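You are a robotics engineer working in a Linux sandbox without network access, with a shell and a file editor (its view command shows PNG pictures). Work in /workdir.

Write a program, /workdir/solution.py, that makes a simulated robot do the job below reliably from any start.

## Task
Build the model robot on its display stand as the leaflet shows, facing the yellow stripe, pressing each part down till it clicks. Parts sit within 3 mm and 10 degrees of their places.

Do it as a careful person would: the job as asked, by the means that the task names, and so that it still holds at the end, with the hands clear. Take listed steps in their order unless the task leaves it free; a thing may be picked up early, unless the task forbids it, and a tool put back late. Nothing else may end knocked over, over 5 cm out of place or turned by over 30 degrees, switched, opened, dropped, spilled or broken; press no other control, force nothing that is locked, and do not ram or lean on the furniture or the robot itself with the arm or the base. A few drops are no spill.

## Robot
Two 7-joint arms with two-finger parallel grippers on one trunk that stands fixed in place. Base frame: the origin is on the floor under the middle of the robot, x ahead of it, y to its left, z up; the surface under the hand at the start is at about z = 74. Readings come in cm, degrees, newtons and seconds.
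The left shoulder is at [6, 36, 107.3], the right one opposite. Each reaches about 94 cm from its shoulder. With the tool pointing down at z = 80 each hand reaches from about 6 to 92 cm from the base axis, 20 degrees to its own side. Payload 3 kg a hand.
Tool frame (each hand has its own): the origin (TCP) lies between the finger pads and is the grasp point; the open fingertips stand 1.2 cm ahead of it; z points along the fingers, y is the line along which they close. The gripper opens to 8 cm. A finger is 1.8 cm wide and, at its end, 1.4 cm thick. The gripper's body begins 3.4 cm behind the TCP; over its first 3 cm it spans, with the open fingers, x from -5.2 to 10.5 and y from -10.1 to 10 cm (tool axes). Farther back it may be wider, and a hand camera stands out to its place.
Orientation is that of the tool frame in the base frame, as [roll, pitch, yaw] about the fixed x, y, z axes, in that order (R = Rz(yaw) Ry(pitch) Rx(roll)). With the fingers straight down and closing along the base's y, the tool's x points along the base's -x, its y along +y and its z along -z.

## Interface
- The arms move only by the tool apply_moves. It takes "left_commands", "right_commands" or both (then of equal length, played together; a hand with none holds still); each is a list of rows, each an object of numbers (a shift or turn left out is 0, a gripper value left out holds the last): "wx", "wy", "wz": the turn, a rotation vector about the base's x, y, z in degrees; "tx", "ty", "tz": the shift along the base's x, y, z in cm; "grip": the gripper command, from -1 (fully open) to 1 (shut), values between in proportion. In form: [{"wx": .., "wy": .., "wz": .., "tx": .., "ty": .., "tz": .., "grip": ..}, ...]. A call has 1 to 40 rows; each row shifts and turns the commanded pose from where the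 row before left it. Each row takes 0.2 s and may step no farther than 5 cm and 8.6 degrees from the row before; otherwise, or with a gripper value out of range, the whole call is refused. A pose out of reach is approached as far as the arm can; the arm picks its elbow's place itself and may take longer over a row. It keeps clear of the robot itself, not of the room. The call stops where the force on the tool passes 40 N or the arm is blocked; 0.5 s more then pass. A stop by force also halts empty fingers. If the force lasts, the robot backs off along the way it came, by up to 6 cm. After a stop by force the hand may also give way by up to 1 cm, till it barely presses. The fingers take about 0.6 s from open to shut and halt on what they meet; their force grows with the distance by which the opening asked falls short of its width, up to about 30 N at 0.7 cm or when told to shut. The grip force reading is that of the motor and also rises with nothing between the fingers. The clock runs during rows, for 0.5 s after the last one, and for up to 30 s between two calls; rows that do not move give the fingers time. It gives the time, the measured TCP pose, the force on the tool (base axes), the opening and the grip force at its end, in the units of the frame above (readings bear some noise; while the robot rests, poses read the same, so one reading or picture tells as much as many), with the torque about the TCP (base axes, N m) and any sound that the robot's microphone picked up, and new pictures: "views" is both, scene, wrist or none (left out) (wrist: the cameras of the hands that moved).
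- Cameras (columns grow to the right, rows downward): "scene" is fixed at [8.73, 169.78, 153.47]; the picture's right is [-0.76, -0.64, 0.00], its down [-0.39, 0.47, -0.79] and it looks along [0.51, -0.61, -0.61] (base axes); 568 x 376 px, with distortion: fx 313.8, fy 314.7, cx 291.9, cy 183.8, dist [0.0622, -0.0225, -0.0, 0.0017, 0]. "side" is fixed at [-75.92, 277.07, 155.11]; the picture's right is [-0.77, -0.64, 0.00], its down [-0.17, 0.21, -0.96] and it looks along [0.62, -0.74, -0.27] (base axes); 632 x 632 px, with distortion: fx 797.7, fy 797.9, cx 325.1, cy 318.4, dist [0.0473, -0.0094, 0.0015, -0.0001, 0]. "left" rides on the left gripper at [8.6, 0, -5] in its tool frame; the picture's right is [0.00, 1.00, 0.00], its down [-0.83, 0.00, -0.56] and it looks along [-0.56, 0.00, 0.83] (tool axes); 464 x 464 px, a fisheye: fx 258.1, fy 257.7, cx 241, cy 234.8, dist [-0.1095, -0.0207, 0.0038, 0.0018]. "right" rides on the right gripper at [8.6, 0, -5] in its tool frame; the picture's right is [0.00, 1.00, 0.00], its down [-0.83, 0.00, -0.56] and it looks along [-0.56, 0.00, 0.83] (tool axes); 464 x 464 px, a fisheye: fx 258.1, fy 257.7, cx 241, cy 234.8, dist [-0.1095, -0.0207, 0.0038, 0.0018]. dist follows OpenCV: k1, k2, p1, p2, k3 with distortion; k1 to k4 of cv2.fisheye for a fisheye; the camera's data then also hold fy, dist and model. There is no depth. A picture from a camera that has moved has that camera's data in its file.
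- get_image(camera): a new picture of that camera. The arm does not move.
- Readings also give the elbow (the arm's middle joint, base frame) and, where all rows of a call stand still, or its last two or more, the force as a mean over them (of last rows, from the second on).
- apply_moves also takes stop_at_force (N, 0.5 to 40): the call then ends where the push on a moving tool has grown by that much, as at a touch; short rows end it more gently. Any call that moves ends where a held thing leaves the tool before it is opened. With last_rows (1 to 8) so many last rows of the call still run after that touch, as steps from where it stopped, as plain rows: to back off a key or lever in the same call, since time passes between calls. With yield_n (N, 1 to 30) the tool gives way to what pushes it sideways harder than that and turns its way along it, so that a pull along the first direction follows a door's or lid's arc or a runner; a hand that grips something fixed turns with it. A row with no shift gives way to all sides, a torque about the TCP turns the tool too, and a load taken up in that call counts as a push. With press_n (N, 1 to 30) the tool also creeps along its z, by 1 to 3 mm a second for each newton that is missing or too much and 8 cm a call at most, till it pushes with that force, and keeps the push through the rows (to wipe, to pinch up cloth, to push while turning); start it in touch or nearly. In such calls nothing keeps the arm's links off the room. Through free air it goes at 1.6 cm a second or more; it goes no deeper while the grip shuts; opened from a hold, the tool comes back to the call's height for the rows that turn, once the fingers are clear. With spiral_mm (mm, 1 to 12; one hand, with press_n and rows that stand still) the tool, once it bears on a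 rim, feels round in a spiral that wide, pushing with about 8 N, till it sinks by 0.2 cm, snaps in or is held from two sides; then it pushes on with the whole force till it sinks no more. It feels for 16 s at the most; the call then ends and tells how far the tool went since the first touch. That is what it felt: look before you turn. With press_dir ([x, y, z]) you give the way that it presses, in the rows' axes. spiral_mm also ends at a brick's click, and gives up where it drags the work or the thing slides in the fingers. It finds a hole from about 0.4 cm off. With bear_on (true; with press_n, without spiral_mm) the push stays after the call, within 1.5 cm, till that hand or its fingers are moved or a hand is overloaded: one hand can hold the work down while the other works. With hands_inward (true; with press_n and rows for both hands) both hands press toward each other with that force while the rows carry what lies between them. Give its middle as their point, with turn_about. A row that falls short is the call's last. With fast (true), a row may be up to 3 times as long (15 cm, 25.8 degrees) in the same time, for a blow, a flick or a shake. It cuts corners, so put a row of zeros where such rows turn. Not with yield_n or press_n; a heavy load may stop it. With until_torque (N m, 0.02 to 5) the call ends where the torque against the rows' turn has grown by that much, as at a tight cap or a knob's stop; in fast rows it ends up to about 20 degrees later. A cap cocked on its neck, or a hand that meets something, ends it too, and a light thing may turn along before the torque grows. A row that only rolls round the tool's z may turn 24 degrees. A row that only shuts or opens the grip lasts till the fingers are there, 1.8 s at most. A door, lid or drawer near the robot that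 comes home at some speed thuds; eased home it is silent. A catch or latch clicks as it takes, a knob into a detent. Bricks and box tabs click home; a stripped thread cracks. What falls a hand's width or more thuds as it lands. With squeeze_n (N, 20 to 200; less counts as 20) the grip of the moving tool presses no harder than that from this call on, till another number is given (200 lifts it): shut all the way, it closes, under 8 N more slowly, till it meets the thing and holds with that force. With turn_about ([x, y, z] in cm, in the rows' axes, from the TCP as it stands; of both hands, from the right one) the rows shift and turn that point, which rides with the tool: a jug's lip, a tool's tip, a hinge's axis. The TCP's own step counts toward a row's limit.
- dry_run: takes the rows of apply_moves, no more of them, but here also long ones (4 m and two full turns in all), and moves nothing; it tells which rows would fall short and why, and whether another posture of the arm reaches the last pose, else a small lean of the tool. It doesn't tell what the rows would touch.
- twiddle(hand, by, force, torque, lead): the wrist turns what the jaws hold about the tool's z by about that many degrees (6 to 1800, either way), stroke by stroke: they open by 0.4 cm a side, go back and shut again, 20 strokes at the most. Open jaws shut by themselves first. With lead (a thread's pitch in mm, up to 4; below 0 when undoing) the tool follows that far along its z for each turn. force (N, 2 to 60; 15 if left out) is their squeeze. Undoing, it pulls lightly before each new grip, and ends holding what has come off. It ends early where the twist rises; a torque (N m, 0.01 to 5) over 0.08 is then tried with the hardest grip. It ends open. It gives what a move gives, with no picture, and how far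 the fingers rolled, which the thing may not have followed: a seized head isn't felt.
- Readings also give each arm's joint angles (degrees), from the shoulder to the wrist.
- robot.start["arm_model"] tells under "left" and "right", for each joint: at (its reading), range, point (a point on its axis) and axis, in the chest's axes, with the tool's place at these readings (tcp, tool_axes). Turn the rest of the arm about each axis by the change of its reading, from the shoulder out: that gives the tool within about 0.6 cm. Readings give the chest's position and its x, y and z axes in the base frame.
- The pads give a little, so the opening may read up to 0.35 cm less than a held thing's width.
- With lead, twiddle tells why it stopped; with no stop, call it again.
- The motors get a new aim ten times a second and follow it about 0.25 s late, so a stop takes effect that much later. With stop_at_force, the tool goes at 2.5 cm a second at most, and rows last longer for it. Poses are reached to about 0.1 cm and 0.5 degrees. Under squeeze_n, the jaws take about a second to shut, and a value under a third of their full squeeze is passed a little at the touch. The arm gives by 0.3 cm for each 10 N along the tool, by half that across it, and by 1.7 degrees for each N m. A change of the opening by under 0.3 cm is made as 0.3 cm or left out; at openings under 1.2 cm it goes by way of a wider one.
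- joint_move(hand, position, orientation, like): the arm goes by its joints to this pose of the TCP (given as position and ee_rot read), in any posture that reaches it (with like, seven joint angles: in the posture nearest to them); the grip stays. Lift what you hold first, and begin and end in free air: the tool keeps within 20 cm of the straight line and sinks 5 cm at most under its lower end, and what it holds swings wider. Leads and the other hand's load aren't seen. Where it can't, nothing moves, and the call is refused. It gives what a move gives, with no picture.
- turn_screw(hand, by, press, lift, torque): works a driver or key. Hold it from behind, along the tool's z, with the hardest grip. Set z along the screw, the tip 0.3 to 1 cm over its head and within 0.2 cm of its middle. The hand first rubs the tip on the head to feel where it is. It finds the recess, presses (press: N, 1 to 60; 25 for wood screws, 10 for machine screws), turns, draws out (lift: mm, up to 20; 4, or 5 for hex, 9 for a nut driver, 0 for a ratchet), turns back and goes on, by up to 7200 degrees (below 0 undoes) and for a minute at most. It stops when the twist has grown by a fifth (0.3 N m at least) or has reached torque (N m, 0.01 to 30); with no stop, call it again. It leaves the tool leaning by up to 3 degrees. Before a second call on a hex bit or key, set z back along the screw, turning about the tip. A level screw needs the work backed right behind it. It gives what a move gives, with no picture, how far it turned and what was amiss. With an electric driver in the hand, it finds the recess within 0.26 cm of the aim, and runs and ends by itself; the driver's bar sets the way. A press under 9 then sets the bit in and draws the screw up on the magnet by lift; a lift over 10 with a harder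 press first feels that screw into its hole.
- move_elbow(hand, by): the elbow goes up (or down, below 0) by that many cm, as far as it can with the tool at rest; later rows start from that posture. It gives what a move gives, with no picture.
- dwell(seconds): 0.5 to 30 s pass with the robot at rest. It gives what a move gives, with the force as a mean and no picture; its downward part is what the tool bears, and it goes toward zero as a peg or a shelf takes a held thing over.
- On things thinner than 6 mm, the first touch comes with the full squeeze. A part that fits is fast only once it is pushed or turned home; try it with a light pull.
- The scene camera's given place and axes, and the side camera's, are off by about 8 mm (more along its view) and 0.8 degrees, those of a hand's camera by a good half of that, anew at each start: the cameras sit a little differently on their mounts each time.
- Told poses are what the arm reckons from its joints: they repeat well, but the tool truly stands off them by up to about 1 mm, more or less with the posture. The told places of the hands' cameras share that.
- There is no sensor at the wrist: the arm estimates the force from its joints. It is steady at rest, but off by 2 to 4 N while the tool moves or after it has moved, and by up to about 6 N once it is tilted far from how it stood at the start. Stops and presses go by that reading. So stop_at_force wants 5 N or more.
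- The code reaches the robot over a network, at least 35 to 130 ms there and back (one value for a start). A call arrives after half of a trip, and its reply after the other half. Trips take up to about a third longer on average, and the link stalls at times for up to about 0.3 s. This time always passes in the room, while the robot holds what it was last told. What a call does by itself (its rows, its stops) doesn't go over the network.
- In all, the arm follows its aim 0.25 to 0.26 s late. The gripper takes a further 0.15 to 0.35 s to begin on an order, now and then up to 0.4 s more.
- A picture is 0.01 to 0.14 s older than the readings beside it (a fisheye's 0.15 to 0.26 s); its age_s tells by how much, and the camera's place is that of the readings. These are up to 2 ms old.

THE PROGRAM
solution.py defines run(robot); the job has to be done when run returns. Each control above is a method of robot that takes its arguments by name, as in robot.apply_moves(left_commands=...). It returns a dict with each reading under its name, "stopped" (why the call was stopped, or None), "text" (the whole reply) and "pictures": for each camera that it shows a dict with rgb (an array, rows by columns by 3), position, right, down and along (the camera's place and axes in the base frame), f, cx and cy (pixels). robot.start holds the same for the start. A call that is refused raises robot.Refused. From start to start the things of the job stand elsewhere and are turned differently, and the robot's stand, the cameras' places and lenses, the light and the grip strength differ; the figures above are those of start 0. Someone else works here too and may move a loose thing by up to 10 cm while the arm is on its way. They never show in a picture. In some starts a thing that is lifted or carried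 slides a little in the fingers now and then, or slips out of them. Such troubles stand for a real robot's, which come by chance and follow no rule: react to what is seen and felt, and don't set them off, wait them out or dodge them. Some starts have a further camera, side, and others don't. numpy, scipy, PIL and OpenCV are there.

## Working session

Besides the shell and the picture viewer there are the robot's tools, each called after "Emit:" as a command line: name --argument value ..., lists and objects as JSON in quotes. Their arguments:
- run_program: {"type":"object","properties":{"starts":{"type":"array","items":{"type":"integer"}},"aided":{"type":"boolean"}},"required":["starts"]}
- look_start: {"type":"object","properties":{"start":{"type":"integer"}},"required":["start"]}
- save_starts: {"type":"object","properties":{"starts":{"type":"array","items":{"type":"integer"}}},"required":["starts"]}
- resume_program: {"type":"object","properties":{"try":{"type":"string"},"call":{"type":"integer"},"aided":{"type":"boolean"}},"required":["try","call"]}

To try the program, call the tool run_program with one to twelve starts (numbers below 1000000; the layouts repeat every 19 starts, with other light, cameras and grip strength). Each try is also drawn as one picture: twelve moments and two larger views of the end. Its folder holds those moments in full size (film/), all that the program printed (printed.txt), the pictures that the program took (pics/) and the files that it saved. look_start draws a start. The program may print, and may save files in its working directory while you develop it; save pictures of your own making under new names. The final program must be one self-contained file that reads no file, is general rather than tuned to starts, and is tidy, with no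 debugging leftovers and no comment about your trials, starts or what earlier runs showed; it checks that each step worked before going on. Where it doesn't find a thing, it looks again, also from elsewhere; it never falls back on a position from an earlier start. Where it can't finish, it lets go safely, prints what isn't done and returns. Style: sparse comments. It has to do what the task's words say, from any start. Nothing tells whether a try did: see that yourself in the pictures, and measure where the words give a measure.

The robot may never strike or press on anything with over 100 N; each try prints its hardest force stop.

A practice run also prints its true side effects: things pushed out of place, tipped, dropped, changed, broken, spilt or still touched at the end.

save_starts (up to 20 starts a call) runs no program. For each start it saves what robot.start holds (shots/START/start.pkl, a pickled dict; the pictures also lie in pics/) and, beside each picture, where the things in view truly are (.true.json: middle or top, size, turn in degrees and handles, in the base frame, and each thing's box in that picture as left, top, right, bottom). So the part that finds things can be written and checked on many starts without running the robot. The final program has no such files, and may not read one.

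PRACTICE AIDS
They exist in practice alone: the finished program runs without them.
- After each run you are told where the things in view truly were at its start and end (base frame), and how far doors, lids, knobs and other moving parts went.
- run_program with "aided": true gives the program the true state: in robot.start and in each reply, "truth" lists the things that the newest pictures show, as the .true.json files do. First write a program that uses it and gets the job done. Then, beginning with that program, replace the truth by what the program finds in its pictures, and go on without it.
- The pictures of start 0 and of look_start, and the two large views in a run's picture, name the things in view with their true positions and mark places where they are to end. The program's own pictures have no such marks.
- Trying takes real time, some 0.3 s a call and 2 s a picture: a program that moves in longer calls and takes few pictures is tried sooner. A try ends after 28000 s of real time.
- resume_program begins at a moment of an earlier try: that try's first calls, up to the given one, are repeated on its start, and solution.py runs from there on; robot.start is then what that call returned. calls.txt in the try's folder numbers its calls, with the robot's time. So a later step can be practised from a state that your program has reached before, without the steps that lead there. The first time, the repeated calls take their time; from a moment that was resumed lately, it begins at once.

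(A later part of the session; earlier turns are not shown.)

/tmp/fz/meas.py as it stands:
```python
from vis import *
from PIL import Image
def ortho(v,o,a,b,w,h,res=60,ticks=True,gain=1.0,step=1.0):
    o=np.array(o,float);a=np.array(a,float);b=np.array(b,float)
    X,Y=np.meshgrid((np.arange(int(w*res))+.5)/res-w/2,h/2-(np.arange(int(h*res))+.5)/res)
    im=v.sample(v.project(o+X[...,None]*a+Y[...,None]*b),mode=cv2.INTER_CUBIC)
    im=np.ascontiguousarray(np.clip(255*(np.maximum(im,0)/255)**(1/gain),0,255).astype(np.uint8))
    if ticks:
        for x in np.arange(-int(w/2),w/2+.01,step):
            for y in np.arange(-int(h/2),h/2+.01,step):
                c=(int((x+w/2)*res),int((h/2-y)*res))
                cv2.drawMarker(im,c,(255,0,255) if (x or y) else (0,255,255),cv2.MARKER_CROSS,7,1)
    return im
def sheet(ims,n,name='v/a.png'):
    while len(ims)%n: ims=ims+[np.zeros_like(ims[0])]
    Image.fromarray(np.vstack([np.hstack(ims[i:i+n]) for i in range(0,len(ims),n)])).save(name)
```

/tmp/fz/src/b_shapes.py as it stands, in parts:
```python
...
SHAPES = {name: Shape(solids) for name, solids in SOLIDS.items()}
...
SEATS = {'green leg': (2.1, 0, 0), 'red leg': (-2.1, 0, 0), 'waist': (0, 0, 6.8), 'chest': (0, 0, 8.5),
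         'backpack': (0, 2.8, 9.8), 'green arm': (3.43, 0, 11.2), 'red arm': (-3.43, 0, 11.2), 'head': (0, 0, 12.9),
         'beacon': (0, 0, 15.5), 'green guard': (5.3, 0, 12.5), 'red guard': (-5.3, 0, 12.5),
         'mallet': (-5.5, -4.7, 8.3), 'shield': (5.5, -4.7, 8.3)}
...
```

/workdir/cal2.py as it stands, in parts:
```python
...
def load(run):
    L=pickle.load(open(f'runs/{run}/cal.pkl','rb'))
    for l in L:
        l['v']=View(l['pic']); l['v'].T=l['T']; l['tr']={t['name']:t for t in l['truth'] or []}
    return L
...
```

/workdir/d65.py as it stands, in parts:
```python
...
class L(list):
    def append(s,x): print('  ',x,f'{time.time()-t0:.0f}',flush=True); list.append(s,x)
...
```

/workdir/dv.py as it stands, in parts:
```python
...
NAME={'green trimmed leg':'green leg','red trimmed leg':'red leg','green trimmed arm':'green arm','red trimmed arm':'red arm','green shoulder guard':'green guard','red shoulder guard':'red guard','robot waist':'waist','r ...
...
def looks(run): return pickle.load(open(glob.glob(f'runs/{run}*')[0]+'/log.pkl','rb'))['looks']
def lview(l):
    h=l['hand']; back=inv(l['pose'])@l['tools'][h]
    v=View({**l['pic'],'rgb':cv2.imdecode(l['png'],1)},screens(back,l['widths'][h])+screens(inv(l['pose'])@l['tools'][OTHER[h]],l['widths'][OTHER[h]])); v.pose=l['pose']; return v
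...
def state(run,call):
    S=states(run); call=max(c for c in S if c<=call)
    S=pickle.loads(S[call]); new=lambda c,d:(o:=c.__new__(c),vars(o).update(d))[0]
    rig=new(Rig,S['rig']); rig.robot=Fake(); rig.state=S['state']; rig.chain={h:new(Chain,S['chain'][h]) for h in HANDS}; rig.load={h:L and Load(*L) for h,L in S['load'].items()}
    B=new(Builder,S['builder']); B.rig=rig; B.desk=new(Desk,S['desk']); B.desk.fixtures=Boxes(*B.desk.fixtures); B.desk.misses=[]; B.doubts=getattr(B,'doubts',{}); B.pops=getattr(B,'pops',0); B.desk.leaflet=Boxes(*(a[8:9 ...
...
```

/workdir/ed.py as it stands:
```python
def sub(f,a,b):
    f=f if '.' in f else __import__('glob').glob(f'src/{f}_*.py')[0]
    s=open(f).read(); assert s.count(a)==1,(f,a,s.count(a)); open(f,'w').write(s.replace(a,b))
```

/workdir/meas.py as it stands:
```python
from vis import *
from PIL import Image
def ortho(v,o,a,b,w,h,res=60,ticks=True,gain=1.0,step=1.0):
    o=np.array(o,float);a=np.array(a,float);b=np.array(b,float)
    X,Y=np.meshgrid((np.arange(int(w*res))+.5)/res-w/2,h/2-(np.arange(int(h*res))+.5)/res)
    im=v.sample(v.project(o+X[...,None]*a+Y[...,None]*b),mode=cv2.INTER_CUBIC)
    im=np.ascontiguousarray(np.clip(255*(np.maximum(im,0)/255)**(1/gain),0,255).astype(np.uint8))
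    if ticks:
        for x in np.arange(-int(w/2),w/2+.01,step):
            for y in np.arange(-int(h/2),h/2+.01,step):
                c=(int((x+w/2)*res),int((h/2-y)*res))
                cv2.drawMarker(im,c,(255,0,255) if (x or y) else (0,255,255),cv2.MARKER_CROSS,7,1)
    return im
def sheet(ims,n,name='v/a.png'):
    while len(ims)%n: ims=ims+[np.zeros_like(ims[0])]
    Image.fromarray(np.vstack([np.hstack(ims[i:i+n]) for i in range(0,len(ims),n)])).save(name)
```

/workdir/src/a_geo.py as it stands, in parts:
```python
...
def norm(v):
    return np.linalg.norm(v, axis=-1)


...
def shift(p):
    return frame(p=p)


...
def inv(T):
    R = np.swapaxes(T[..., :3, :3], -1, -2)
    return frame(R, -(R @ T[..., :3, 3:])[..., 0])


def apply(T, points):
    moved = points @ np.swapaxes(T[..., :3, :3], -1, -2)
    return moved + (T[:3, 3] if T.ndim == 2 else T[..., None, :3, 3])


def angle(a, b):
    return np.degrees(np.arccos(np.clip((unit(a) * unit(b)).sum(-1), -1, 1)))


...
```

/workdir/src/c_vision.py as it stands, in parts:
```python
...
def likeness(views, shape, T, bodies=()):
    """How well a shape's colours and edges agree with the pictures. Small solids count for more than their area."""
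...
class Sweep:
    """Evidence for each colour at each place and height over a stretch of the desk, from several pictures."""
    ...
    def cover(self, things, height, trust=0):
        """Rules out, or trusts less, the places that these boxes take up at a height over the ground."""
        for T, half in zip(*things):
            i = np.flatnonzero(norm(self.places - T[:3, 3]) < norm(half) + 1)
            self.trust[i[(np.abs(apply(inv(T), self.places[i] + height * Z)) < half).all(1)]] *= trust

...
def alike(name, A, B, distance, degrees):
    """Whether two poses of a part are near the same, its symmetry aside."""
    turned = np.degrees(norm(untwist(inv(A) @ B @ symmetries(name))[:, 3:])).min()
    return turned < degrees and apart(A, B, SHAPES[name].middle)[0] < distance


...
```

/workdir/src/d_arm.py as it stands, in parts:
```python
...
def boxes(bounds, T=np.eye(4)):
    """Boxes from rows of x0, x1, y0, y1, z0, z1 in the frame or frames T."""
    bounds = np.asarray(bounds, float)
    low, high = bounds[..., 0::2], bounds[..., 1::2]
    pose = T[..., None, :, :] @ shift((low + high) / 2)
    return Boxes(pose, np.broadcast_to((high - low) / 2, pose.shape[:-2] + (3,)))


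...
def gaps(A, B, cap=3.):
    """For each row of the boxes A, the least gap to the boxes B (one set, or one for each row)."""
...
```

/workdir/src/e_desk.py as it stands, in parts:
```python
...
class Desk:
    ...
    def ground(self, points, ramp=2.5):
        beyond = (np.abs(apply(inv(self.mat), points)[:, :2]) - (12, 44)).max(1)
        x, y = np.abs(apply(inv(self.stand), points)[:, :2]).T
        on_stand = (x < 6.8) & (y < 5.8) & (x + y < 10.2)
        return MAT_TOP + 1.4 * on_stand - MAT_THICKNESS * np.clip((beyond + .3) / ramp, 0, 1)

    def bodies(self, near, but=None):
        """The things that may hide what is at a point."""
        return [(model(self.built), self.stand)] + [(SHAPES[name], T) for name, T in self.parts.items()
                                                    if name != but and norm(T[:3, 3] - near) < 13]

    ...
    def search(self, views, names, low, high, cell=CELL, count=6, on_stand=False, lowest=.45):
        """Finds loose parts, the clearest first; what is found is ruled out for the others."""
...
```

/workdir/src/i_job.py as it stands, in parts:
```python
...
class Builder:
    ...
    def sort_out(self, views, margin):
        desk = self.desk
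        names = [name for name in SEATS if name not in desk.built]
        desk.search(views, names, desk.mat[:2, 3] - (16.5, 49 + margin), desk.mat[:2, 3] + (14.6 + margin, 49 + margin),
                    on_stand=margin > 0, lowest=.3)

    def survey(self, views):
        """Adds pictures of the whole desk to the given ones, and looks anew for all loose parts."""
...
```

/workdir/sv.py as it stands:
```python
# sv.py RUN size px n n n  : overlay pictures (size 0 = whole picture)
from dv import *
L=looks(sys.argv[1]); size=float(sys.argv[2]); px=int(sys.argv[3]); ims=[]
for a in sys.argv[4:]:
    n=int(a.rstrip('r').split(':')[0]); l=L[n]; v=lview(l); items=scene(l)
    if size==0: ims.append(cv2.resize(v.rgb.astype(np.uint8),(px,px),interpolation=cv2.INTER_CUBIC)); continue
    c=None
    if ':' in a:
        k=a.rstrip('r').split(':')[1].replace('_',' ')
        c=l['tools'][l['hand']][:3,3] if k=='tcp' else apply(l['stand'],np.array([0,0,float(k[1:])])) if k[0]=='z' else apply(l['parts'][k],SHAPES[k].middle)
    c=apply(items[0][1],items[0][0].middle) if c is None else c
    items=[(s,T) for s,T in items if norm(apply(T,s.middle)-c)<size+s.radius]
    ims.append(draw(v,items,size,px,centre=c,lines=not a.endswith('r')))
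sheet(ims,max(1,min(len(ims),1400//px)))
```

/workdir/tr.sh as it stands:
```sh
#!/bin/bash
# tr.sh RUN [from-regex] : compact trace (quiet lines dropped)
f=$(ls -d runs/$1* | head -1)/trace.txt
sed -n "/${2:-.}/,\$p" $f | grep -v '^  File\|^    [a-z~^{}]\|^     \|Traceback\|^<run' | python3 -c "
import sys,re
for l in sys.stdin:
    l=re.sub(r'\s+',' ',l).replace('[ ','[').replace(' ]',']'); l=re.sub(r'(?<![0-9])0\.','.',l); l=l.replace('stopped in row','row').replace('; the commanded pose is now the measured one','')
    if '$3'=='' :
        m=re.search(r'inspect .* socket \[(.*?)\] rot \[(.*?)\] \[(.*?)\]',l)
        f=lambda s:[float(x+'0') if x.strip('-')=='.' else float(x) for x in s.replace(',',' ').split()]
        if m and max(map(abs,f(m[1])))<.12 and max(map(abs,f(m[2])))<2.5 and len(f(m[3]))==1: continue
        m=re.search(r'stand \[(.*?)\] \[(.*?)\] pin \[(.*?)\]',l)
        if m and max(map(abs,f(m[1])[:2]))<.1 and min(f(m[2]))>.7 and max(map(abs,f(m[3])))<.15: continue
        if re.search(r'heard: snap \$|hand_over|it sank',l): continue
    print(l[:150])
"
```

View /workdir/v/a.png

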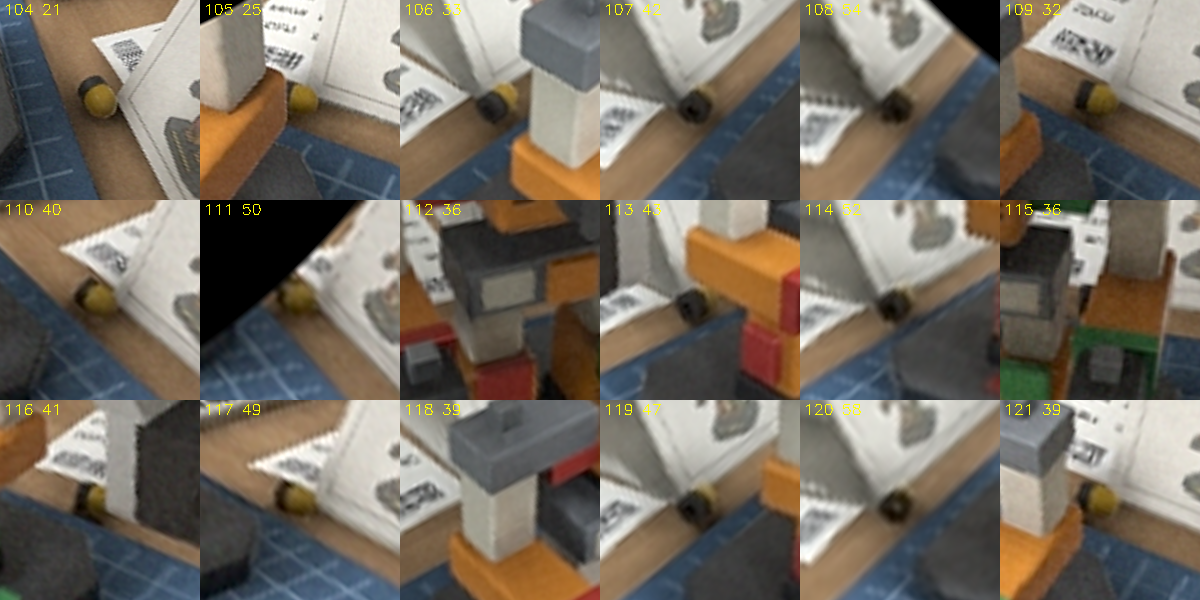

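```bash
cd /workdir && export OMP_NUM_THREADS=1 && sed -n '/^def likeness/,/^def grid\|^def pin/p' src/c_vision.py | head -190; cat > d71.py <<'E'
from dv import *
import e_desk
run,call,name,c=sys.argv[1],int(sys.argv[2]),sys.argv[3],np.array(eval(sys.argv[4]))
L=looks(run); B=state(run,call); d=B.desk; V=[lview(L[int(n)]) for n in sys.argv[5:]]
w=d.weigh
def weigh(n,T,views):
    r=w(n,T,views); p=apply(T,SHAPES[n].middle)
    if n==name and (norm(p-c)<2 or r.quality>.25):
        corners=apply(T,SHAPES[n].corners)
        print(p,T[2,:3],len(views),np.array(likeness(views,SHAPES[n],T,d.bodies(p)[:1])),round(r.quality,2),'low',(corners[:,2]-d.ground(corners,.3)).min().round(2),'leaf',gaps(boxes(SHAPES[n].bounds,T[None]),d.leaflet).round(2))
    return r
d.weigh=weigh
if len(V)>2: B.sort_out(V,7)
else: d.search(V,[name],c[:2]-12,c[:2]+12,on_stand=True,lowest=.55)
print(d.parts.get(name))
E
python3 d71.py 027_start118 656 beacon '(82.3,-7.2,74.8)' 104 105;  python3 d71.py 027_start118 656 beacon '(82.3,-7.2,74.8)' $(seq 104 111)
```

```text
def likeness(views, shape, T, bodies=()):
    """How well a shape's colours and edges agree with the pictures. Small solids count for more than their area."""
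    count = len(shape.solids)
    colour, area = np.zeros(count), np.full(count, 1e-6)
    edges = length = 1e-6
    for view in views:
        eye = apply(inv(T), view.eye)
        ticks = np.linspace(-1.05, 1.05, 48) * shape.radius
        spots = apply(placed(swing(Z, eye - shape.middle), shape.middle), lattice(ticks, ticks, [0.]))
        depth, which, _ = shape.cast(eye, spots - eye)
        hit = np.isfinite(depth)
        points = apply(T, eye + (spots - eye)[hit] * depth[hit, None])
        free = view.clear(points, bodies)
        which, cell = which[hit][free], (ticks[1] - ticks[0]) ** 2 / len(views)
        colour += np.bincount(which, view.evidence(shape.colours[which], view.project(points[free])), count) * cell
        area += np.bincount(which, minlength=count) * cell
        marks = edge_marks(view, shape, T, 1.5, bodies)
        weight = norm(marks[2]) ** 2
        edges += (weight * np.exp(-misses(view, marks, T) ** 2 / (weight + 1e-9))).sum()
        length += marks[3].sum()
    size = np.sqrt(area).sum()
    return Likeness((colour / np.sqrt(area)).sum() / size / 3 + edges / length, edges / length, size)


# ---------------------------------------------------------------- finding things on the desk

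CELL, LEVEL, BARE = .3, .4, BLUE + 1


class Sweep:
    """Evidence for each colour at each place and height over a stretch of the desk, from several pictures."""

    def __init__(self, views, low, high, ground, bodies=(), cell=CELL):
        self.cell = cell
        xs, ys = (np.arange(a - 10, b + 10, cell) for a, b in zip(low, high))
        self.places = lattice(xs, ys, [0.])
        self.places[:, 2] = ground(self.places)
        self.stride = len(ys)
        self.volume = np.zeros((BARE + 1, 20, len(self.places)), np.float32)
        count = np.full(self.volume.shape[1:], .05, np.float32)
        for view in views:
            i = np.flatnonzero(angle(view.eye - self.places, Z) < 58)
            i = i[view.clear(self.places[i] + Z, bodies)]
            weight = np.float32(unit(view.eye - self.places[i])[:, 2] ** 4)
            pixels = np.float32([view.project(self.places[i] + level * LEVEL * Z) for level in range(20)])
            for colour in range(WOOD):
                self.volume[colour][:, i] += weight * view.odds([colour], pixels)
            count[:, i] += weight
            self.volume[BARE, 0, i] = np.maximum(self.volume[BARE, 0, i], view.odds([WOOD, BLUE], pixels[0]))
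        for layer in self.volume[:WOOD]:
            layer[:] = np.log((layer / count + .04) / .2) - .6 * self.volume[BARE, 0]
        self.volume[BARE] -= 1
        self.trust = np.float32(((self.places[:, :2] >= low) & (self.places[:, :2] <= high)).all(1))

    def cover(self, things, height, trust=0):
        """Rules out, or trusts less, the places that these boxes take up at a height over the ground."""
        for T, half in zip(*things):
            i = np.flatnonzero(norm(self.places - T[:3, 3]) < norm(half) + 1)
            self.trust[i[(np.abs(apply(inv(T), self.places[i] + height * Z)) < half).all(1)]] *= trust

    def guesses(self, name, count, leaning=False):
        """The likeliest distinct poses of a part at rest, spread over its ways to rest."""
        shape, found = SHAPES[name], []
        flat, size = self.volume.ravel(), len(self.places)
        signs = self.volume[np.unique(shape.colours), 2:14].max((0, 1)).reshape(-1, self.stride) > .5
        cells = np.flatnonzero(self.trust * ndimage.maximum_filter(signs, int(shape.radius / 2 / self.cell) * 2 + 1).ravel())
        for way, (rest, points, colours, weights) in enumerate(templates(name, leaning) if len(cells) else ()):
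            for yaw in np.arange(0, 360, 15):
                spot = np.rint(apply(turn(Z, yaw), points) / (self.cell, self.cell, LEVEL)).astype(int)
                index = (colours * 20 + np.minimum(spot[:, 2], 19)) * size + spot[:, 0] * self.stride + spot[:, 1]
                rough = flat[index[::4] + cells[:, None]] @ weights[::4] * self.trust[cells]
                best = cells[np.argsort(-rough)[:400]]
                scores = flat[index + best[:, None]] @ weights * self.trust[best]
                for _ in range(3):
                    k = scores.argmax()
                    found.append([scores[k], way, shift(self.places[best[k]]) @ turn(Z, yaw) @ rest])
                    scores[norm(self.places[best] - self.places[best[k]]) < 2.5] = -np.inf
        chosen = []
        while len(chosen) < count and (found := [f for f in found if f[0] > 0]):
            _, way, T = max(found, key=lambda f: f[0])
            chosen.append(T)
            middle = apply(T, shape.middle)
            for f in found:
                near = norm(apply(f[2], shape.middle) - middle) < 1.5
                f[0] *= 0 if near and alike(name, T, f[2], 1.5, 40) else (.93 if near else 1) * (.93 if f[1] == way else 1)
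        return chosen


def alike(name, A, B, distance, degrees):
    """Whether two poses of a part are near the same, its symmetry aside."""
    turned = np.degrees(norm(untwist(inv(A) @ B @ symmetries(name))[:, 3:])).min()
    return turned < degrees and apart(A, B, SHAPES[name].middle)[0] < distance


@lru_cache(None)
def templates(name, leaning):
    """For each way a part can rest: its top's points with their colours, and a ring of bare desk round it."""
    found = []
    for rest in leanings(name) if leaning else rests(name, -5 if name == 'beacon' else 4):
        shape = SHAPES[name]
        step = shape.radius / 11
        ticks = np.arange(-14, 15) * step
        above = lattice(ticks, ticks, [20.])
        depth, which, _ = shape.cast(apply(inv(rest), above), np.tile(-rest[2, :3], (len(above), 1)))
        top = np.isfinite(depth)
        ring = np.abs(ndimage.distance_transform_edt(~top.reshape(29, 29)).ravel() - 2) < .5
        above[:, 2] = np.where(top, 20 - depth, 0)
        keep = top | ring
        colours = np.where(top, shape.colours[which], BARE)[keep]
        found.append((rest, above[keep], colours, np.float32(step / np.sqrt(np.bincount(colours)[colours]))))
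    return found


def settled(views, shape, T, bodies=()):
    """The nearest views that show a shape, and its pose fitted to them from a rough guess."""
    middle = apply(T, shape.middle)
    seeing = [view for view in views if view.clear(middle[None], bodies)[0] and angle(view.eye - middle, Z) < 60]
    seeing = sorted(seeing, key=lambda view: norm(view.eye - middle))[:3]
    if seeing:
        coarse = 200 / norm(seeing[0].eye - middle)
        T = fit(seeing, shape, T, (coarse * .8, coarse * .6, coarse * .4, 3, 2, 1.5), bodies, (1, 1, .3, 12, 12, 20))
    return seeing, T


# ---------------------------------------------------------------- calibration

MAT_TOP, MAT_THICKNESS = 74.8, .8


def spot_stand(views, low, high, shape=SHAPES['stand']):
    """The pose of the stand, with what is built on it, or None."""
    best, least = None, .45
    for T in Sweep(views, low, high, lambda points: MAT_TOP, cell=.6).guesses('stand', 3):
        seeing, T = settled(views, shape, T)
        quality = likeness(seeing, shape, T).quality
        if quality > least:
            best, least = T, quality
    return best


def calibrate_by_stand(views, stands):
    """The camera's place on its mount and the stand's pose, from the stand as each view sees it."""
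    corners = SHAPES['stand'].corners
    seen = [view.project(apply(T, corners)) for view, T in zip(views, stands)]
    start = placed(turn(Z, heading(stands[0])), [*np.mean(stands, 0)[:2, 3], MAT_TOP + 1.4])

    def residual(x):
        points = apply(start @ twist(np.r_[x[6:9], 0, 0, x[9]]), corners)
        return np.concatenate([(view.project(points, view.told @ twist(x[:6])) - pixels).ravel()
                               for view, pixels in zip(views, seen)])

    x = solve(residual, 10, 4, np.array([5, 5, 2, 1e5, 1e5, 1e5, 0, 0, 100, 0]), 8)
    return twist(x[:6]), start @ twist(np.r_[x[6:9], 0, 0, x[9]])


def desk_map(views, places, colours):
    """The mean odds of some colours at places on the desk."""
    total = count = 1e-6
    for view in views:
        weight = view.clear(places) * unit(view.eye - places)[:, 2] ** 4
        total = total + weight * view.odds(colours, view.project(places))
        count = count + weight
    return total / count * (count > .02)


def find_mat(views, stand):
    xs, ys = np.arange(-32, 28, .2), np.arange(-64, 64, .2)
    places = lattice(xs, ys, [-1.4]) + stand[:3, 3]
    blue = ndimage.binary_opening((desk_map(views, places, [BLUE]) > .5).reshape(len(xs), -1), iterations=2)
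    labels, count = ndimage.label(ndimage.binary_closing(blue, iterations=3))
    points = places[labels.ravel() == np.bincount(labels.ravel(), minlength=2)[1:].argmax() + 1]
    if len(points) < 10000:
        raise Trouble('the mat is not in view')
    centre, size, degrees = cv2.minAreaRect(np.float32(points[:, :2]))
    return placed(turn(Z, (degrees + 45) % 90 - 45), [*centre, stand[2, 3] - 1.4])


def calibrate_by_grid(views, fix, mat):
    """Refines the camera's place on its mount, and the mat's pose as this arm tells it."""
    for reach, stiffness in ((.7, 300), (.5, 30), (.3, 1), (.3, 1)):
        for view in views:
            view.pose = view.told @ fix
        marks = [grid_marks(view, mat, reach) for view in views]

        def residual(x):
            return np.concatenate([misses(view, m, mat @ twist(x[6:]), view.pose @ twist(x[:6]))
                                   for view, m in zip(views, marks)])

        x = solve(residual, 12, 1 + 3 * reach, np.array([1, 1, 1, 1e3, 1e3, 1e3, 0, 0, 10, 1e5, 1e5, 0]) * stiffness)
        fix, mat = fix @ twist(x[:6]), mat @ twist(x[6:])
[82.35 -7.09 74.73] [ 0.17  0.98 -0.05] 2 [0.55 0.41 2.22] 0.52 low -0.05 leaf [-0.04]
[82.35 -7.09 74.73] [ 0.17  0.98 -0.05] 2 [0.55 0.41 2.22] 0.52 low -0.05 leaf [-0.04]
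[82.27 -7.39 74.79] [-0.01 -0.02  1.  ] 2 [0.22 0.23 2.36] 0.22 low -0.21 leaf [0.1]
[82.33 -7.13 74.74] [ 0.2   0.98 -0.04] 2 [0.57 0.41 2.2 ] 0.54 low -0.03 leaf [0.07]
[82.35 -7.09 74.73] [ 0.17  0.98 -0.05] 2 [0.55 0.41 2.22] 0.52 low -0.05 leaf [-0.04]
[82.27 -7.39 74.79] [-0.01 -0.02  1.  ] 2 [0.22 0.23 2.36] 0.22 low -0.21 leaf [0.1]
[82.33 -7.13 74.74] [ 0.2   0.98 -0.04] 2 [0.57 0.41 2.2 ] 0.54 low -0.03 leaf [0.07]
[81.03 -8.02 75.65] [-0.07  0.08  0.99] 2 [0.12 0.09 2.39] 0.12 low -0.05 leaf [1.47]
[82.34 -7.1  74.74] [-0.14  0.99 -0.08] 2 [0.55 0.41 2.22] 0.52 low -0.06 leaf [0.16]
[82.24 -7.28 74.91] [-0.74 -0.66  0.1 ] 2 [0.49 0.32 2.19] 0.46 low 0.02 leaf [0.51]
None
[ 69.62 -35.17  75.73] [0.2  0.96 0.2 ] 3 [0.41 0.18 2.44] 0.33 low -0.04 leaf [3.]
[82.06 44.68 74.8 ] [-0.39 -0.6  -0.7 ] 2 [0.42 0.15 2.38] 0.28 low -0.1 leaf [3.]
[ 69.38 -35.06  75.71] [0.2  0.93 0.29] 3 [0.44 0.23 2.43] 0.43 low -0.13 leaf [3.]
None
```

```bash
cd /workdir && export OMP_NUM_THREADS=1 && cat > d72.py <<'E'
from dv import *
run,call,name,c=sys.argv[1],int(sys.argv[2]),sys.argv[3],np.array(eval(sys.argv[4]))
L=looks(run); B=state(run,call); d=B.desk; V=[lview(L[int(n)]) for n in sys.argv[5:]]
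g=Sweep.guesses
def guesses(s,n,count,leaning=False):
    if n==name and count>=18 and not leaning:
        P=np.array([apply(T,SHAPES[n].middle)[:2] for T in g(s,n,60)]); print((P-d.mat[:2,3]).round().astype(int).tolist(),np.flatnonzero(norm(P-c[:2])<1.2))
    return g(s,n,count,leaning)
Sweep.guesses=guesses
B.sort_out(V,7); print(d.parts.get(name))
E
python3 d72.py 027_start118 656 beacon '(82.3,-7.2,74.8)' $(seq 104 111)
```

```text
[[-1, 2], [-1, -3], [16, 48], [-1, 3], [-1, -2], [19, 49], [0, -4], [6, -7], [-1, -1], [-16, -8], [-1, 4], [2, -31], [-1, 4], [-1, -5], [18, 54], [-1, 2], [14, 50], [1, -31], [16, 47], [20, 55], [-1, 1], [-15, -8], [-1, -4], [21, 49], [-1, -2], [14, 47], [-1, 4], [17, 55], [15, 54], [20, 48], [-1, 3], [18, -56], [0, 0], [17, -39], [-1, -4], [-1, -5], [15, 50], [18, 54], [16, -35], [-1, 3], [-15, -5], [16, 47], [15, 52], [14, -2], [15, 50], [16, 48], [20, 48], [-2, 3], [15, 53], [16, 47], [-14, -7], [14, -2], [16, -39], [15, 52]] [43 51]
None
```

```bash
cd /workdir && export OMP_NUM_THREADS=1 && python3 - <<'E'
from ed import sub
sub('c','''                near = norm(apply(f[2], shape.middle) - middle) < 1.5
                f[0] *= 0 if near and alike(name, T, f[2], 1.5, 40) else (.93 if near else 1) * (.93 if f[1] == way else 1)
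''','''                distance = norm(apply(f[2], shape.middle) - middle)
                sameness = int(distance < 1.5) + (f[1] == way) + 2 * (distance < 9 and len(chosen) > 4)
                f[0] *= 0 if distance < 1.5 and alike(name, T, f[2], 1.5, 40) else .93 ** sameness
''')
sub('e','''        sweep.cover(self.leaflet._replace(half=self.leaflet.half + 2.5), 1, .5)
        if not on_stand:
            sweep.cover(boxes([(-7, 7, -6, 6, -3, 3)], self.stand), 0)
''','''        sweep.cover(self.leaflet._replace(half=self.leaflet.half + 2.5), 1, .7)
        sweep.cover(self.leaflet._replace(pose=shift(1.5 * X) @ self.leaflet.pose), 1)
        sweep.cover(boxes([(-7, 7, -6, 6, -3, 3)], self.stand), 0, .7 * on_stand)
''')
sub('i','''        desk, views = self.desk, []
        for attempt in range(10):''','''        desk, views, target = self.desk, [], None
        for attempt in range(10):''')
sub('i','''                self.survey(list(views))
            if name in desk.parts:
''','''                self.survey(list(views))
            if name not in desk.parts and views:
                desk.search(views, [name], target[:2] - 12, target[:2] + 12, on_stand=True, lowest=.3)
            if name in desk.parts:
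''')
E
python3 d72.py 027_start118 656 beacon '(82.3,-7.2,74.8)' $(seq 104 111);  python3 d72.py 027_start118 656 beacon '(82.3,-7.2,74.8)' $(seq 106 111); ./tr.sh 027_start122 'GREEN ARM' v | cut -c1-130 | sed '/RED ARM/q'
```

```text
[[-1, 2], [16, 48], [-1, -3], [19, 49], [-16, -8], [2, -31], [-1, 3], [18, 54], [17, -39], [-1, -2], [1, -31], [14, 50], [18, -56], [-1, 4], [17, -39], [-15, -8], [20, 55], [-1, -5], [14, 47], [17, -39], [-1, -1], [16, 47], [14, -2], [16, -35], [21, 49], [-1, 3], [0, -4], [17, -40], [-15, -5], [17, 55], [-1, 1], [15, 54], [20, 48], [-1, 2], [-1, -2], [15, 50], [-1, -4], [14, -2], [-1, -1], [18, 54], [-1, -5], [15, 52], [-1, 3], [-14, -7], [-1, -4], [16, 47], [15, 50], [16, 48], [16, -39], [15, 53], [-2, 3], [16, 47], [15, 52]] [22 37]
[[ -0.43  -0.57   0.7   53.28]
 [ -0.81   0.59  -0.01 -13.09]
 [ -0.41  -0.57  -0.71  75.59]
 [  0.     0.     0.     1.  ]]
[[-1, 2], [16, 48], [-1, -2], [19, 49], [-1, -3], [18, 52], [2, -31], [17, -38], [-1, 3], [18, 54], [1, -31], [18, -56], [-1, 0], [17, -38], [14, 50], [-1, -3], [20, 55], [14, 47], [17, -40], [-1, 3], [16, 47], [14, -2], [-1, -1], [16, -35], [21, 49], [-1, -4], [15, 54], [17, -39], [20, 48], [-1, 2], [-1, -1], [17, 55], [15, 50], [-1, -4], [-1, -5], [18, 54], [-1, 3], [15, 52], [15, 50], [16, 47], [16, 48], [16, -39], [15, 53], [-2, 3], [18, 49], [-2, -5], [16, 47], [21, 48], [15, 52]] [21]
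None
[342] GREEN ARM t 584 cpu 96 
[352] search [60, 61] green arm missing [] best .97 off {'green arm': .1} 1s 
[359] seized right close y [.55 . 2.05] [-.9 . -.5] w 1.96 1.94 like [.86] 
[361] inspect right [63] socket [-.02 -.02 -.01] rot [-. .4 .5] [.73] 
[361] plan right seat 7.5 tilt 60 3s 
[367] brace -1.0 [-4.29 .24 13.06] [.9 -.3 -.3] 2.7 look 64 off 7 
[368] inspect right [65] socket [-.34 .03 .18] rot [-.2 -3.3 -1.] [.69, .91, .59, .48, .4, -.06, .32, .69] 
[368] stand [-.04 .05 .27] [.79] pin [-. -.05 -.03] 
[370] inspect right [66] socket [.01 .03 -.02] rot [-.1 .3 -.] [.98] 
[370] stand [. -.01 -.18] [.73] pin [-.01 -.05 -.03] 
[396] bear 4 at [.04 .01 -.27] F [-. 1. 5.] n 21 
[397] TROUBLE the green arm does not find its peg [.73] 
[400] plan right seat 13.8 tilt 63 3s 
[406] brace -1.0 [-4.29 .24 13.06] [.9 -.3 -.3] 2.7 look 67 off 6 
[407] inspect right [68] socket [.19 . -.29] rot [-1.2 -1.3 -2.4] [.98, .48, .26, .71, .46, -.07, .4, .84] 
[407] TROUBLE the stand is not where it was [-.46, -.47] 
[409] find_stand 
[418] plan right seat 7.9 tilt 64 3s 
[424] brace -1.0 [-4.29 .24 13.06] [.9 -.3 -.3] 2.7 look 71 off 5 
[425] inspect right [72] socket [-. -.02 .01] rot [.1 -.2 .] [.91] 
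[425] stand [-.03 .02 .3] [.74] pin [-. -.04 -.03] 
[427] inspect right [73] socket [-. -.01 .01] rot [-.1 -.2 .] [.97] 
[427] stand [-.02 .03 .04] [.66] pin [-.01 -.03 -.01] 
[443] bear 4 at [-.04 -.01 .28] F [-. -1. 6.] n 13 
[456] heard: snap 
[456] bear 32 at [-. -.02 .03] F [-2. -2. 15.] snap n 10 
[456] rungs .00|0,-1,6 -.08|-2,1,-1 ; -.00|0,-1,6 -.13|-2,1,1 ; -.00|0,-1,6 -.13|-2,1,2 ; -.01|0,-1,7 -.14|-2,1,4 ; -.05|0,-1,9 -.
[461] RED ARM t 786 cpu 120 
```

```bash
cd /workdir && export OMP_NUM_THREADS=1 && python3 - <<'E'
from ed import sub
sub('i','''                    on_stand=margin > 0, lowest=.3)''','''                    count=6 + margin, on_stand=margin > 0, lowest=.3)''')
from dv import *
L=looks('027_start122')
for n in range(63,70):
    l=L[n]; tr={NAME.get(t['name'],t['name']):t for t in l['truth']}
    T=l['load']['right'] and l['tools']['right']@l['load']['right'][1]
    H=l.get('held')
    print(n,l['call'],l['hand'],{k:(tr[k]['centre'],tr[k].get('tilt'),tr[k].get('yaw',tr[k].get('turn'))) for k in('green arm','chest') if k in tr},H and apply(H[1],SHAPES['green arm'].middle),l['tools']['right'][:3,3])
E
sed -n '394,408p' runs/027_start122/calls.txt | tr '\n' ';'; python3 sv.py 027_start122 16 330 65 66 67:tcp 68
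```

```text
63 361 right {'green arm': ([52.8, -24.0, 79.2], 70, 2.0), 'chest': ([57.8, -10.0, 87.3], 0, -90.0)} [ 52.87 -24.09  79.23] [ 49.39 -21.95  79.69]
64 367 left {'green arm': ([55.0, -15.0, 93.7], 3, -90.0), 'chest': ([57.8, -10.0, 87.3], 0, -90.0)} None [ 57.09 -14.39  97.04]
65 368 right {'green arm': ([55.0, -15.0, 93.7], 3, -90.0), 'chest': ([57.8, -10.0, 87.3], 0, -90.0)} [ 55.   -15.26  93.33] [ 57.15 -14.4   97.05]
66 370 right {'green arm': ([54.9, -14.9, 88.1], 6, -90.0), 'chest': ([57.8, -10.0, 87.3], 0, -90.0)} [ 54.95 -15.14  87.75] [ 57.14 -14.51  91.47]
67 406 left {'green arm': ([54.9, -15.6, 94.1], 10, -89.0), 'chest': ([57.2, -14.2, 87.3], 0, -85.0)} None [ 57.11 -14.46  97.25]
68 407 right {'green arm': ([54.9, -15.6, 94.1], 10, -89.0), 'chest': ([57.2, -14.2, 87.3], 0, -85.0)} [ 54.97 -15.32  93.78] [ 57.1  -14.46  97.26]
69 413 left {'green arm': ([54.9, -15.5, 97.4], 6, -89.0), 'chest': ([57.2, -14.2, 87.3], 0, -85.0)} None [ 57.08 -14.49 100.73]
394 676.1 s apply_moves;395 677.0 s apply_moves;396 677.8 s apply_moves;397 679.1 s apply_moves;398 681.7 s apply_moves;399 681.9 s dry_run;400 687.2 s apply_moves;401 690.2 s dry_run;402 691.9 s apply_moves;403 694.0 s apply_moves;404 694.2 s dry_run;405 699.5 s apply_moves;406 699.7 s get_image;407 699.9 s get_image;408 704.3 s apply_moves;
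```

View /workdir/v/a.png

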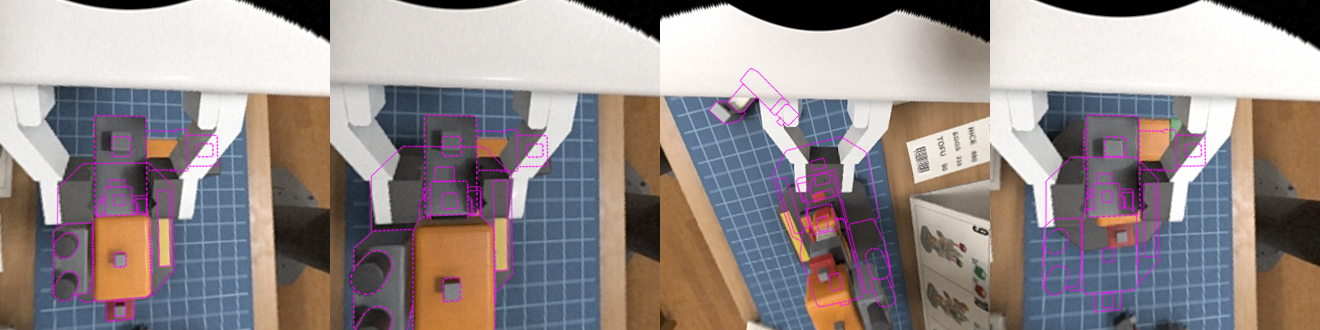

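```bash
cd /workdir && export OMP_NUM_THREADS=1 && ./tr.sh 027_start119 'RED GUARD' v | grep -v rungs | cut -c1-110 | sed 's/bear 4 at/b/; s/ F \[.*\] n.*//' | sed '/MALLET/,/SHIELD/d' | tr '\n' ';' | sed 's/;\[[0-9]*\] b / /g' | tr ';' '\n'; cat > d73.py <<'E'
from dv import *
# in-hand estimate against the truth at the last look before seating
for r in sorted(glob.glob('runs/'+sys.argv[1]+'*')):
    try: L=pickle.load(open(r+'/log.pkl','rb'))['looks']
    except Exception: continue
    for i,l in enumerate(L):
        if not l.get('held') or not l['truth']: continue
        n,T=l['held']; tr={NAME.get(t['name'],t['name']):t for t in l['truth']}
        off=apply(inv(l['stand']@shift(SEATS[n])),T[:3,3])
        if n in tr and norm(off[:2])<1 and off[2]<2.5:
            e=apply(T,SHAPES[n].middle)-tr[n]['centre']
            yield_=(r[5:],i,n,e,round(float(angle(T[:3,2],Z))),tr[n].get('tilt'))
            globals().setdefault('A',[]).append(yield_)
for n in SEATS:
    E=np.array([a[3] for a in A if a[2]==n]); m=np.median(E,0); print(n,len(E),m,np.median(np.abs(E-m),0)*1.5)
    for a in A:
        if a[2]==n and norm(a[3]-m)>float(sys.argv[2]): print('    ',a[0],a[1],a[3]-m,a[4],a[5])
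E
python3 d73.py '02[237]' .2
```

```text
[765] RED GUARD t 1176 cpu 180 
[774] search [113, 114] red guard missing [] best 1.22 off {'red guard': .1} 1s 
[782] seized left close y [. . 2.] [. -. -1.] w 2.94 2.92 like [1.23] 
[784] inspect left [116] socket [. .04 .01] rot [.1 -.5 -.1] [1.02] 
[784] plan left seat 3.4 tilt 1 2s 
[790] brace -1.0 [6.23 . 15.3] [-1. . -.3] 3.1 look 117 off 24 
[791] inspect left [118] socket [.04 -. .01] rot [-.2 .9 .2] [1.08] 
[791] stand [.05 .02 -.34] [.9] pin [-.03 -.01 .] 
[794] inspect left [119] socket [-. .03 -.] rot [-. -.1 .] [1.05] 
[794] stand [.01 .01 .11] [.79] pin [-.07 . .03]  [-.09 .05 .72] [-.03 .04 .8] [-.05 -.06 .71]
[826] heard: pop 
[826] bear 8 at [-.06 -.03 .24] F [-. 1. 2.] pop n 1 
[827] heard: snap 
[827] TROUBLE the red guard does not find its peg [.79] 
[830] plan left seat 5.7 tilt 0 2s 
[836] brace -1.0 [6.23 . 15.3] [-1. . -.3] 3.1 look 120 off 23 
[837] inspect left [121] socket [.02 -.03 -.01] rot [.3 1.9 -.1] [.94] 
[837] stand [-.03 -.05 .32] [.83] pin [-.05 .08 .02] 
[840] inspect left [122] socket [-. .01 .01] rot [-. -.1 .1] [.9] 
[840] stand [-.01 -.01 .01] [.8] pin [-.05 .07 .02]  [.08 .06 .23]
[867] heard: snap 
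[867] bear 32 at [.08 .06 .1] F [-3. -1. 16.] snap n 10 
[979] search [135, 136] shield missing [] best 1.11 off {'shield': .1} 2s 
[986] seized right close x [-. 1.34 .16] [. -1. .3] w 1.54 1.54 like [.92] 
[988] inspect right [138] socket [.01 -. -.01] rot [-.3 .8 -.4] [.85] 
[988] plan right pass 12.8 tilt 60 2s 
[988] hand_over 
[991] elbow right 72 -> 14 tool [.08 .12] 2s 
[992] inspect right [139] socket [.05 -.03 .04] rot [-. .1 .1] [.67, .54, .67, .62, .3, .39, .46] 
[997] inspect right [140, 141] socket [.02 .03 .01] rot [.5 -3. -.1] [.84] 
[1001] seized left close y [-. -1.3 3.25] [. . -1.] w .4 .41 like [.84] 
[1005] inspect left [142, 143] socket [.02 .04 -.04] rot [-.8 -.3 -.1] [.84] 
[1007] plan left seat 5.1 tilt 1 2s 
[1013] brace 1.0 [7. -3.49 5.52] [-1. . -.2] 1.8 look 144 off 10 
[1014] inspect left [145] socket [-.02 -.06 .] rot [1.8 .4 2.] [.93] 
[1014] stand [-.08 .06 .05] [.91] pin [-.05 .05 .02] 
[1016] inspect left [146] socket [-.01 -.02 -.] rot [-.2 -.1 .6] [.96] 
[1016] stand [-.01 -.02 -.07] [.84] pin [-.04 .06 .03]  [.03 .02 .65]
[1030] bear 6 at [.03 .03 .65] [-.07 -.03 .64]
[1045] bear 6 at [-.06 -.02 .63] [-.03 -.04 .63]
[1060] bear 6 at [-. -.03 .63] [-. .07 .66]
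[1073] bear 6 at [-. .07 .66] [. -.1 .62]
[1089] bear 6 at [. -.1 .62] [-.05 -.08 .63]
[1105] bear 6 at [-.06 -.08 .62] [-.1 .01 .61]
[1122] bear 6 at [-.11 -.01 .6] [-.18 -. .62]
[1140] bear 6 at [-.18 -.01 .62] [-.19 -.07 .64]
[1154] bear 6 at [-.19 -.07 .64] [-.15 .07 .66]
[1168] bear 6 at [-.16 .07 .64] [.14 -.01 .63]
[1182] bear 6 at [.14 -.01 .63] [.14 -.19 .63]
[1199] bear 6 at [.14 -.19 .63] [.05 -.18 .61]
[1214] bear 6 at [.05 -.16 .6] [-.05 -.19 .64]
[1231] bear 6 at [-.05 -.18 .63] [.04 .1 .64]
[1247] bear 6 at [.04 .1 .64] [. .23 .63]
[1265] bear 6 at [-.02 .22 .64] [.12 .22 .67]
[1280] bear 6 at [.13 .23 .65] [.23 .05 .63]
[1298] bear 6 at [.23 .06 .63] [.05 -.28 1.13] [-.09 -.22 1.16]
[1311] TROUBLE the shield does not find its peg [.84] 
[1314] plan left seat 9.0 tilt 1 2s 
[1320] brace 1.0 [7. -3.49 5.52] [-1. . -.2] 1.8 look 147 off 10 
[1321] inspect left [148] socket [.1 .01 .26] rot [-.7 -1.8 .6] [.89, .88, .75, .79, .87, .55, .69, .77] 
[1321] stand [.23 -.02 1.45] [.95] pin [-.1 . .03] 
[1324] inspect left [149] socket [-.02 -.02 -.01] rot [. .4 .2] [.9] 
[1324] stand [. -.02 -.04] [.88] pin [-.11 .02 -.01]  [-.07 .02 .89] [.05 .04 .91] [.13 -.06 .93] [. -.03 .93] [-.04 .09 .91] [-.11 -.02 .35]
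[1405] heard: snap 
[1405] bear 32 at [-.09 .02 .25] F [-6. 3. 20.] snap n 13 
green leg 36 [-0.03 -0.02  0.03] [0.05 0.05 0.04]
red leg 36 [-0.01 -0.01  0.04] [0.05 0.07 0.05]
waist 36 [ 0.   -0.01  0.01] [0.06 0.04 0.04]
chest 36 [-0.02 -0.04 -0.  ] [0.06 0.05 0.05]
     022_start111 48 [-0.06  0.18  0.08] 0 1
backpack 34 [ 0.03 -0.03  0.01] [0.06 0.05 0.04]
green arm 34 [-0.03 -0.01  0.02] [0.05 0.06 0.05]
     027_start122 66 [ 0.08 -0.23 -0.37] 0 6
     027_start122 73 [ 0.05  0.19 -0.24] 0 5
     027_start123 80 [-0.18  0.08 -0.04] 0 1
red arm 33 [-0.05 -0.    0.04] [0.04 0.07 0.04]
     022_start95 78 [0.01 0.19 0.13] 4 1
head 33 [-0.1   0.    0.01] [0.07 0.04 0.04]
beacon 31 [-0.02 -0.   -0.05] [0.07 0.09 0.06]
     022_start112 108 [ 0.07 -0.1   0.27] 0 0
green guard 30 [-0.06 -0.02  0.09] [0.04 0.06 0.04]
red guard 39 [-0.08 -0.01  0.1 ] [0.05 0.06 0.05]
     023_start95 140 [-0.02  0.05 -0.59] 0 0
     023_start95 145 [ 0.06 -0.04 -0.54] 0 0
     023_start95 150 [-0.05 -0.01 -0.56] 0 1
     023_start95 155 [-0.01 -0.03 -0.52] 0 0
     023_start95 160 [-0.02 -0.02 -0.54] 0 0
     023_start95 165 [-0.02 -0.02 -0.32] 0 1
     023_start95 168 [-0.03  0.06 -1.15] 0 1
mallet 32 [-0.03 -0.05  0.01] [0.05 0.05 0.04]
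     023_start106 206 [ 0.17 -0.08  0.14] 0 2
shield 28 [-0.06  0.04  0.02] [0.06 0.04 0.04]
     022_start95 139 [0.07 0.4  0.45] 0 4
     027_start119 149 [-0.09  0.23  0.15] 1 1
```

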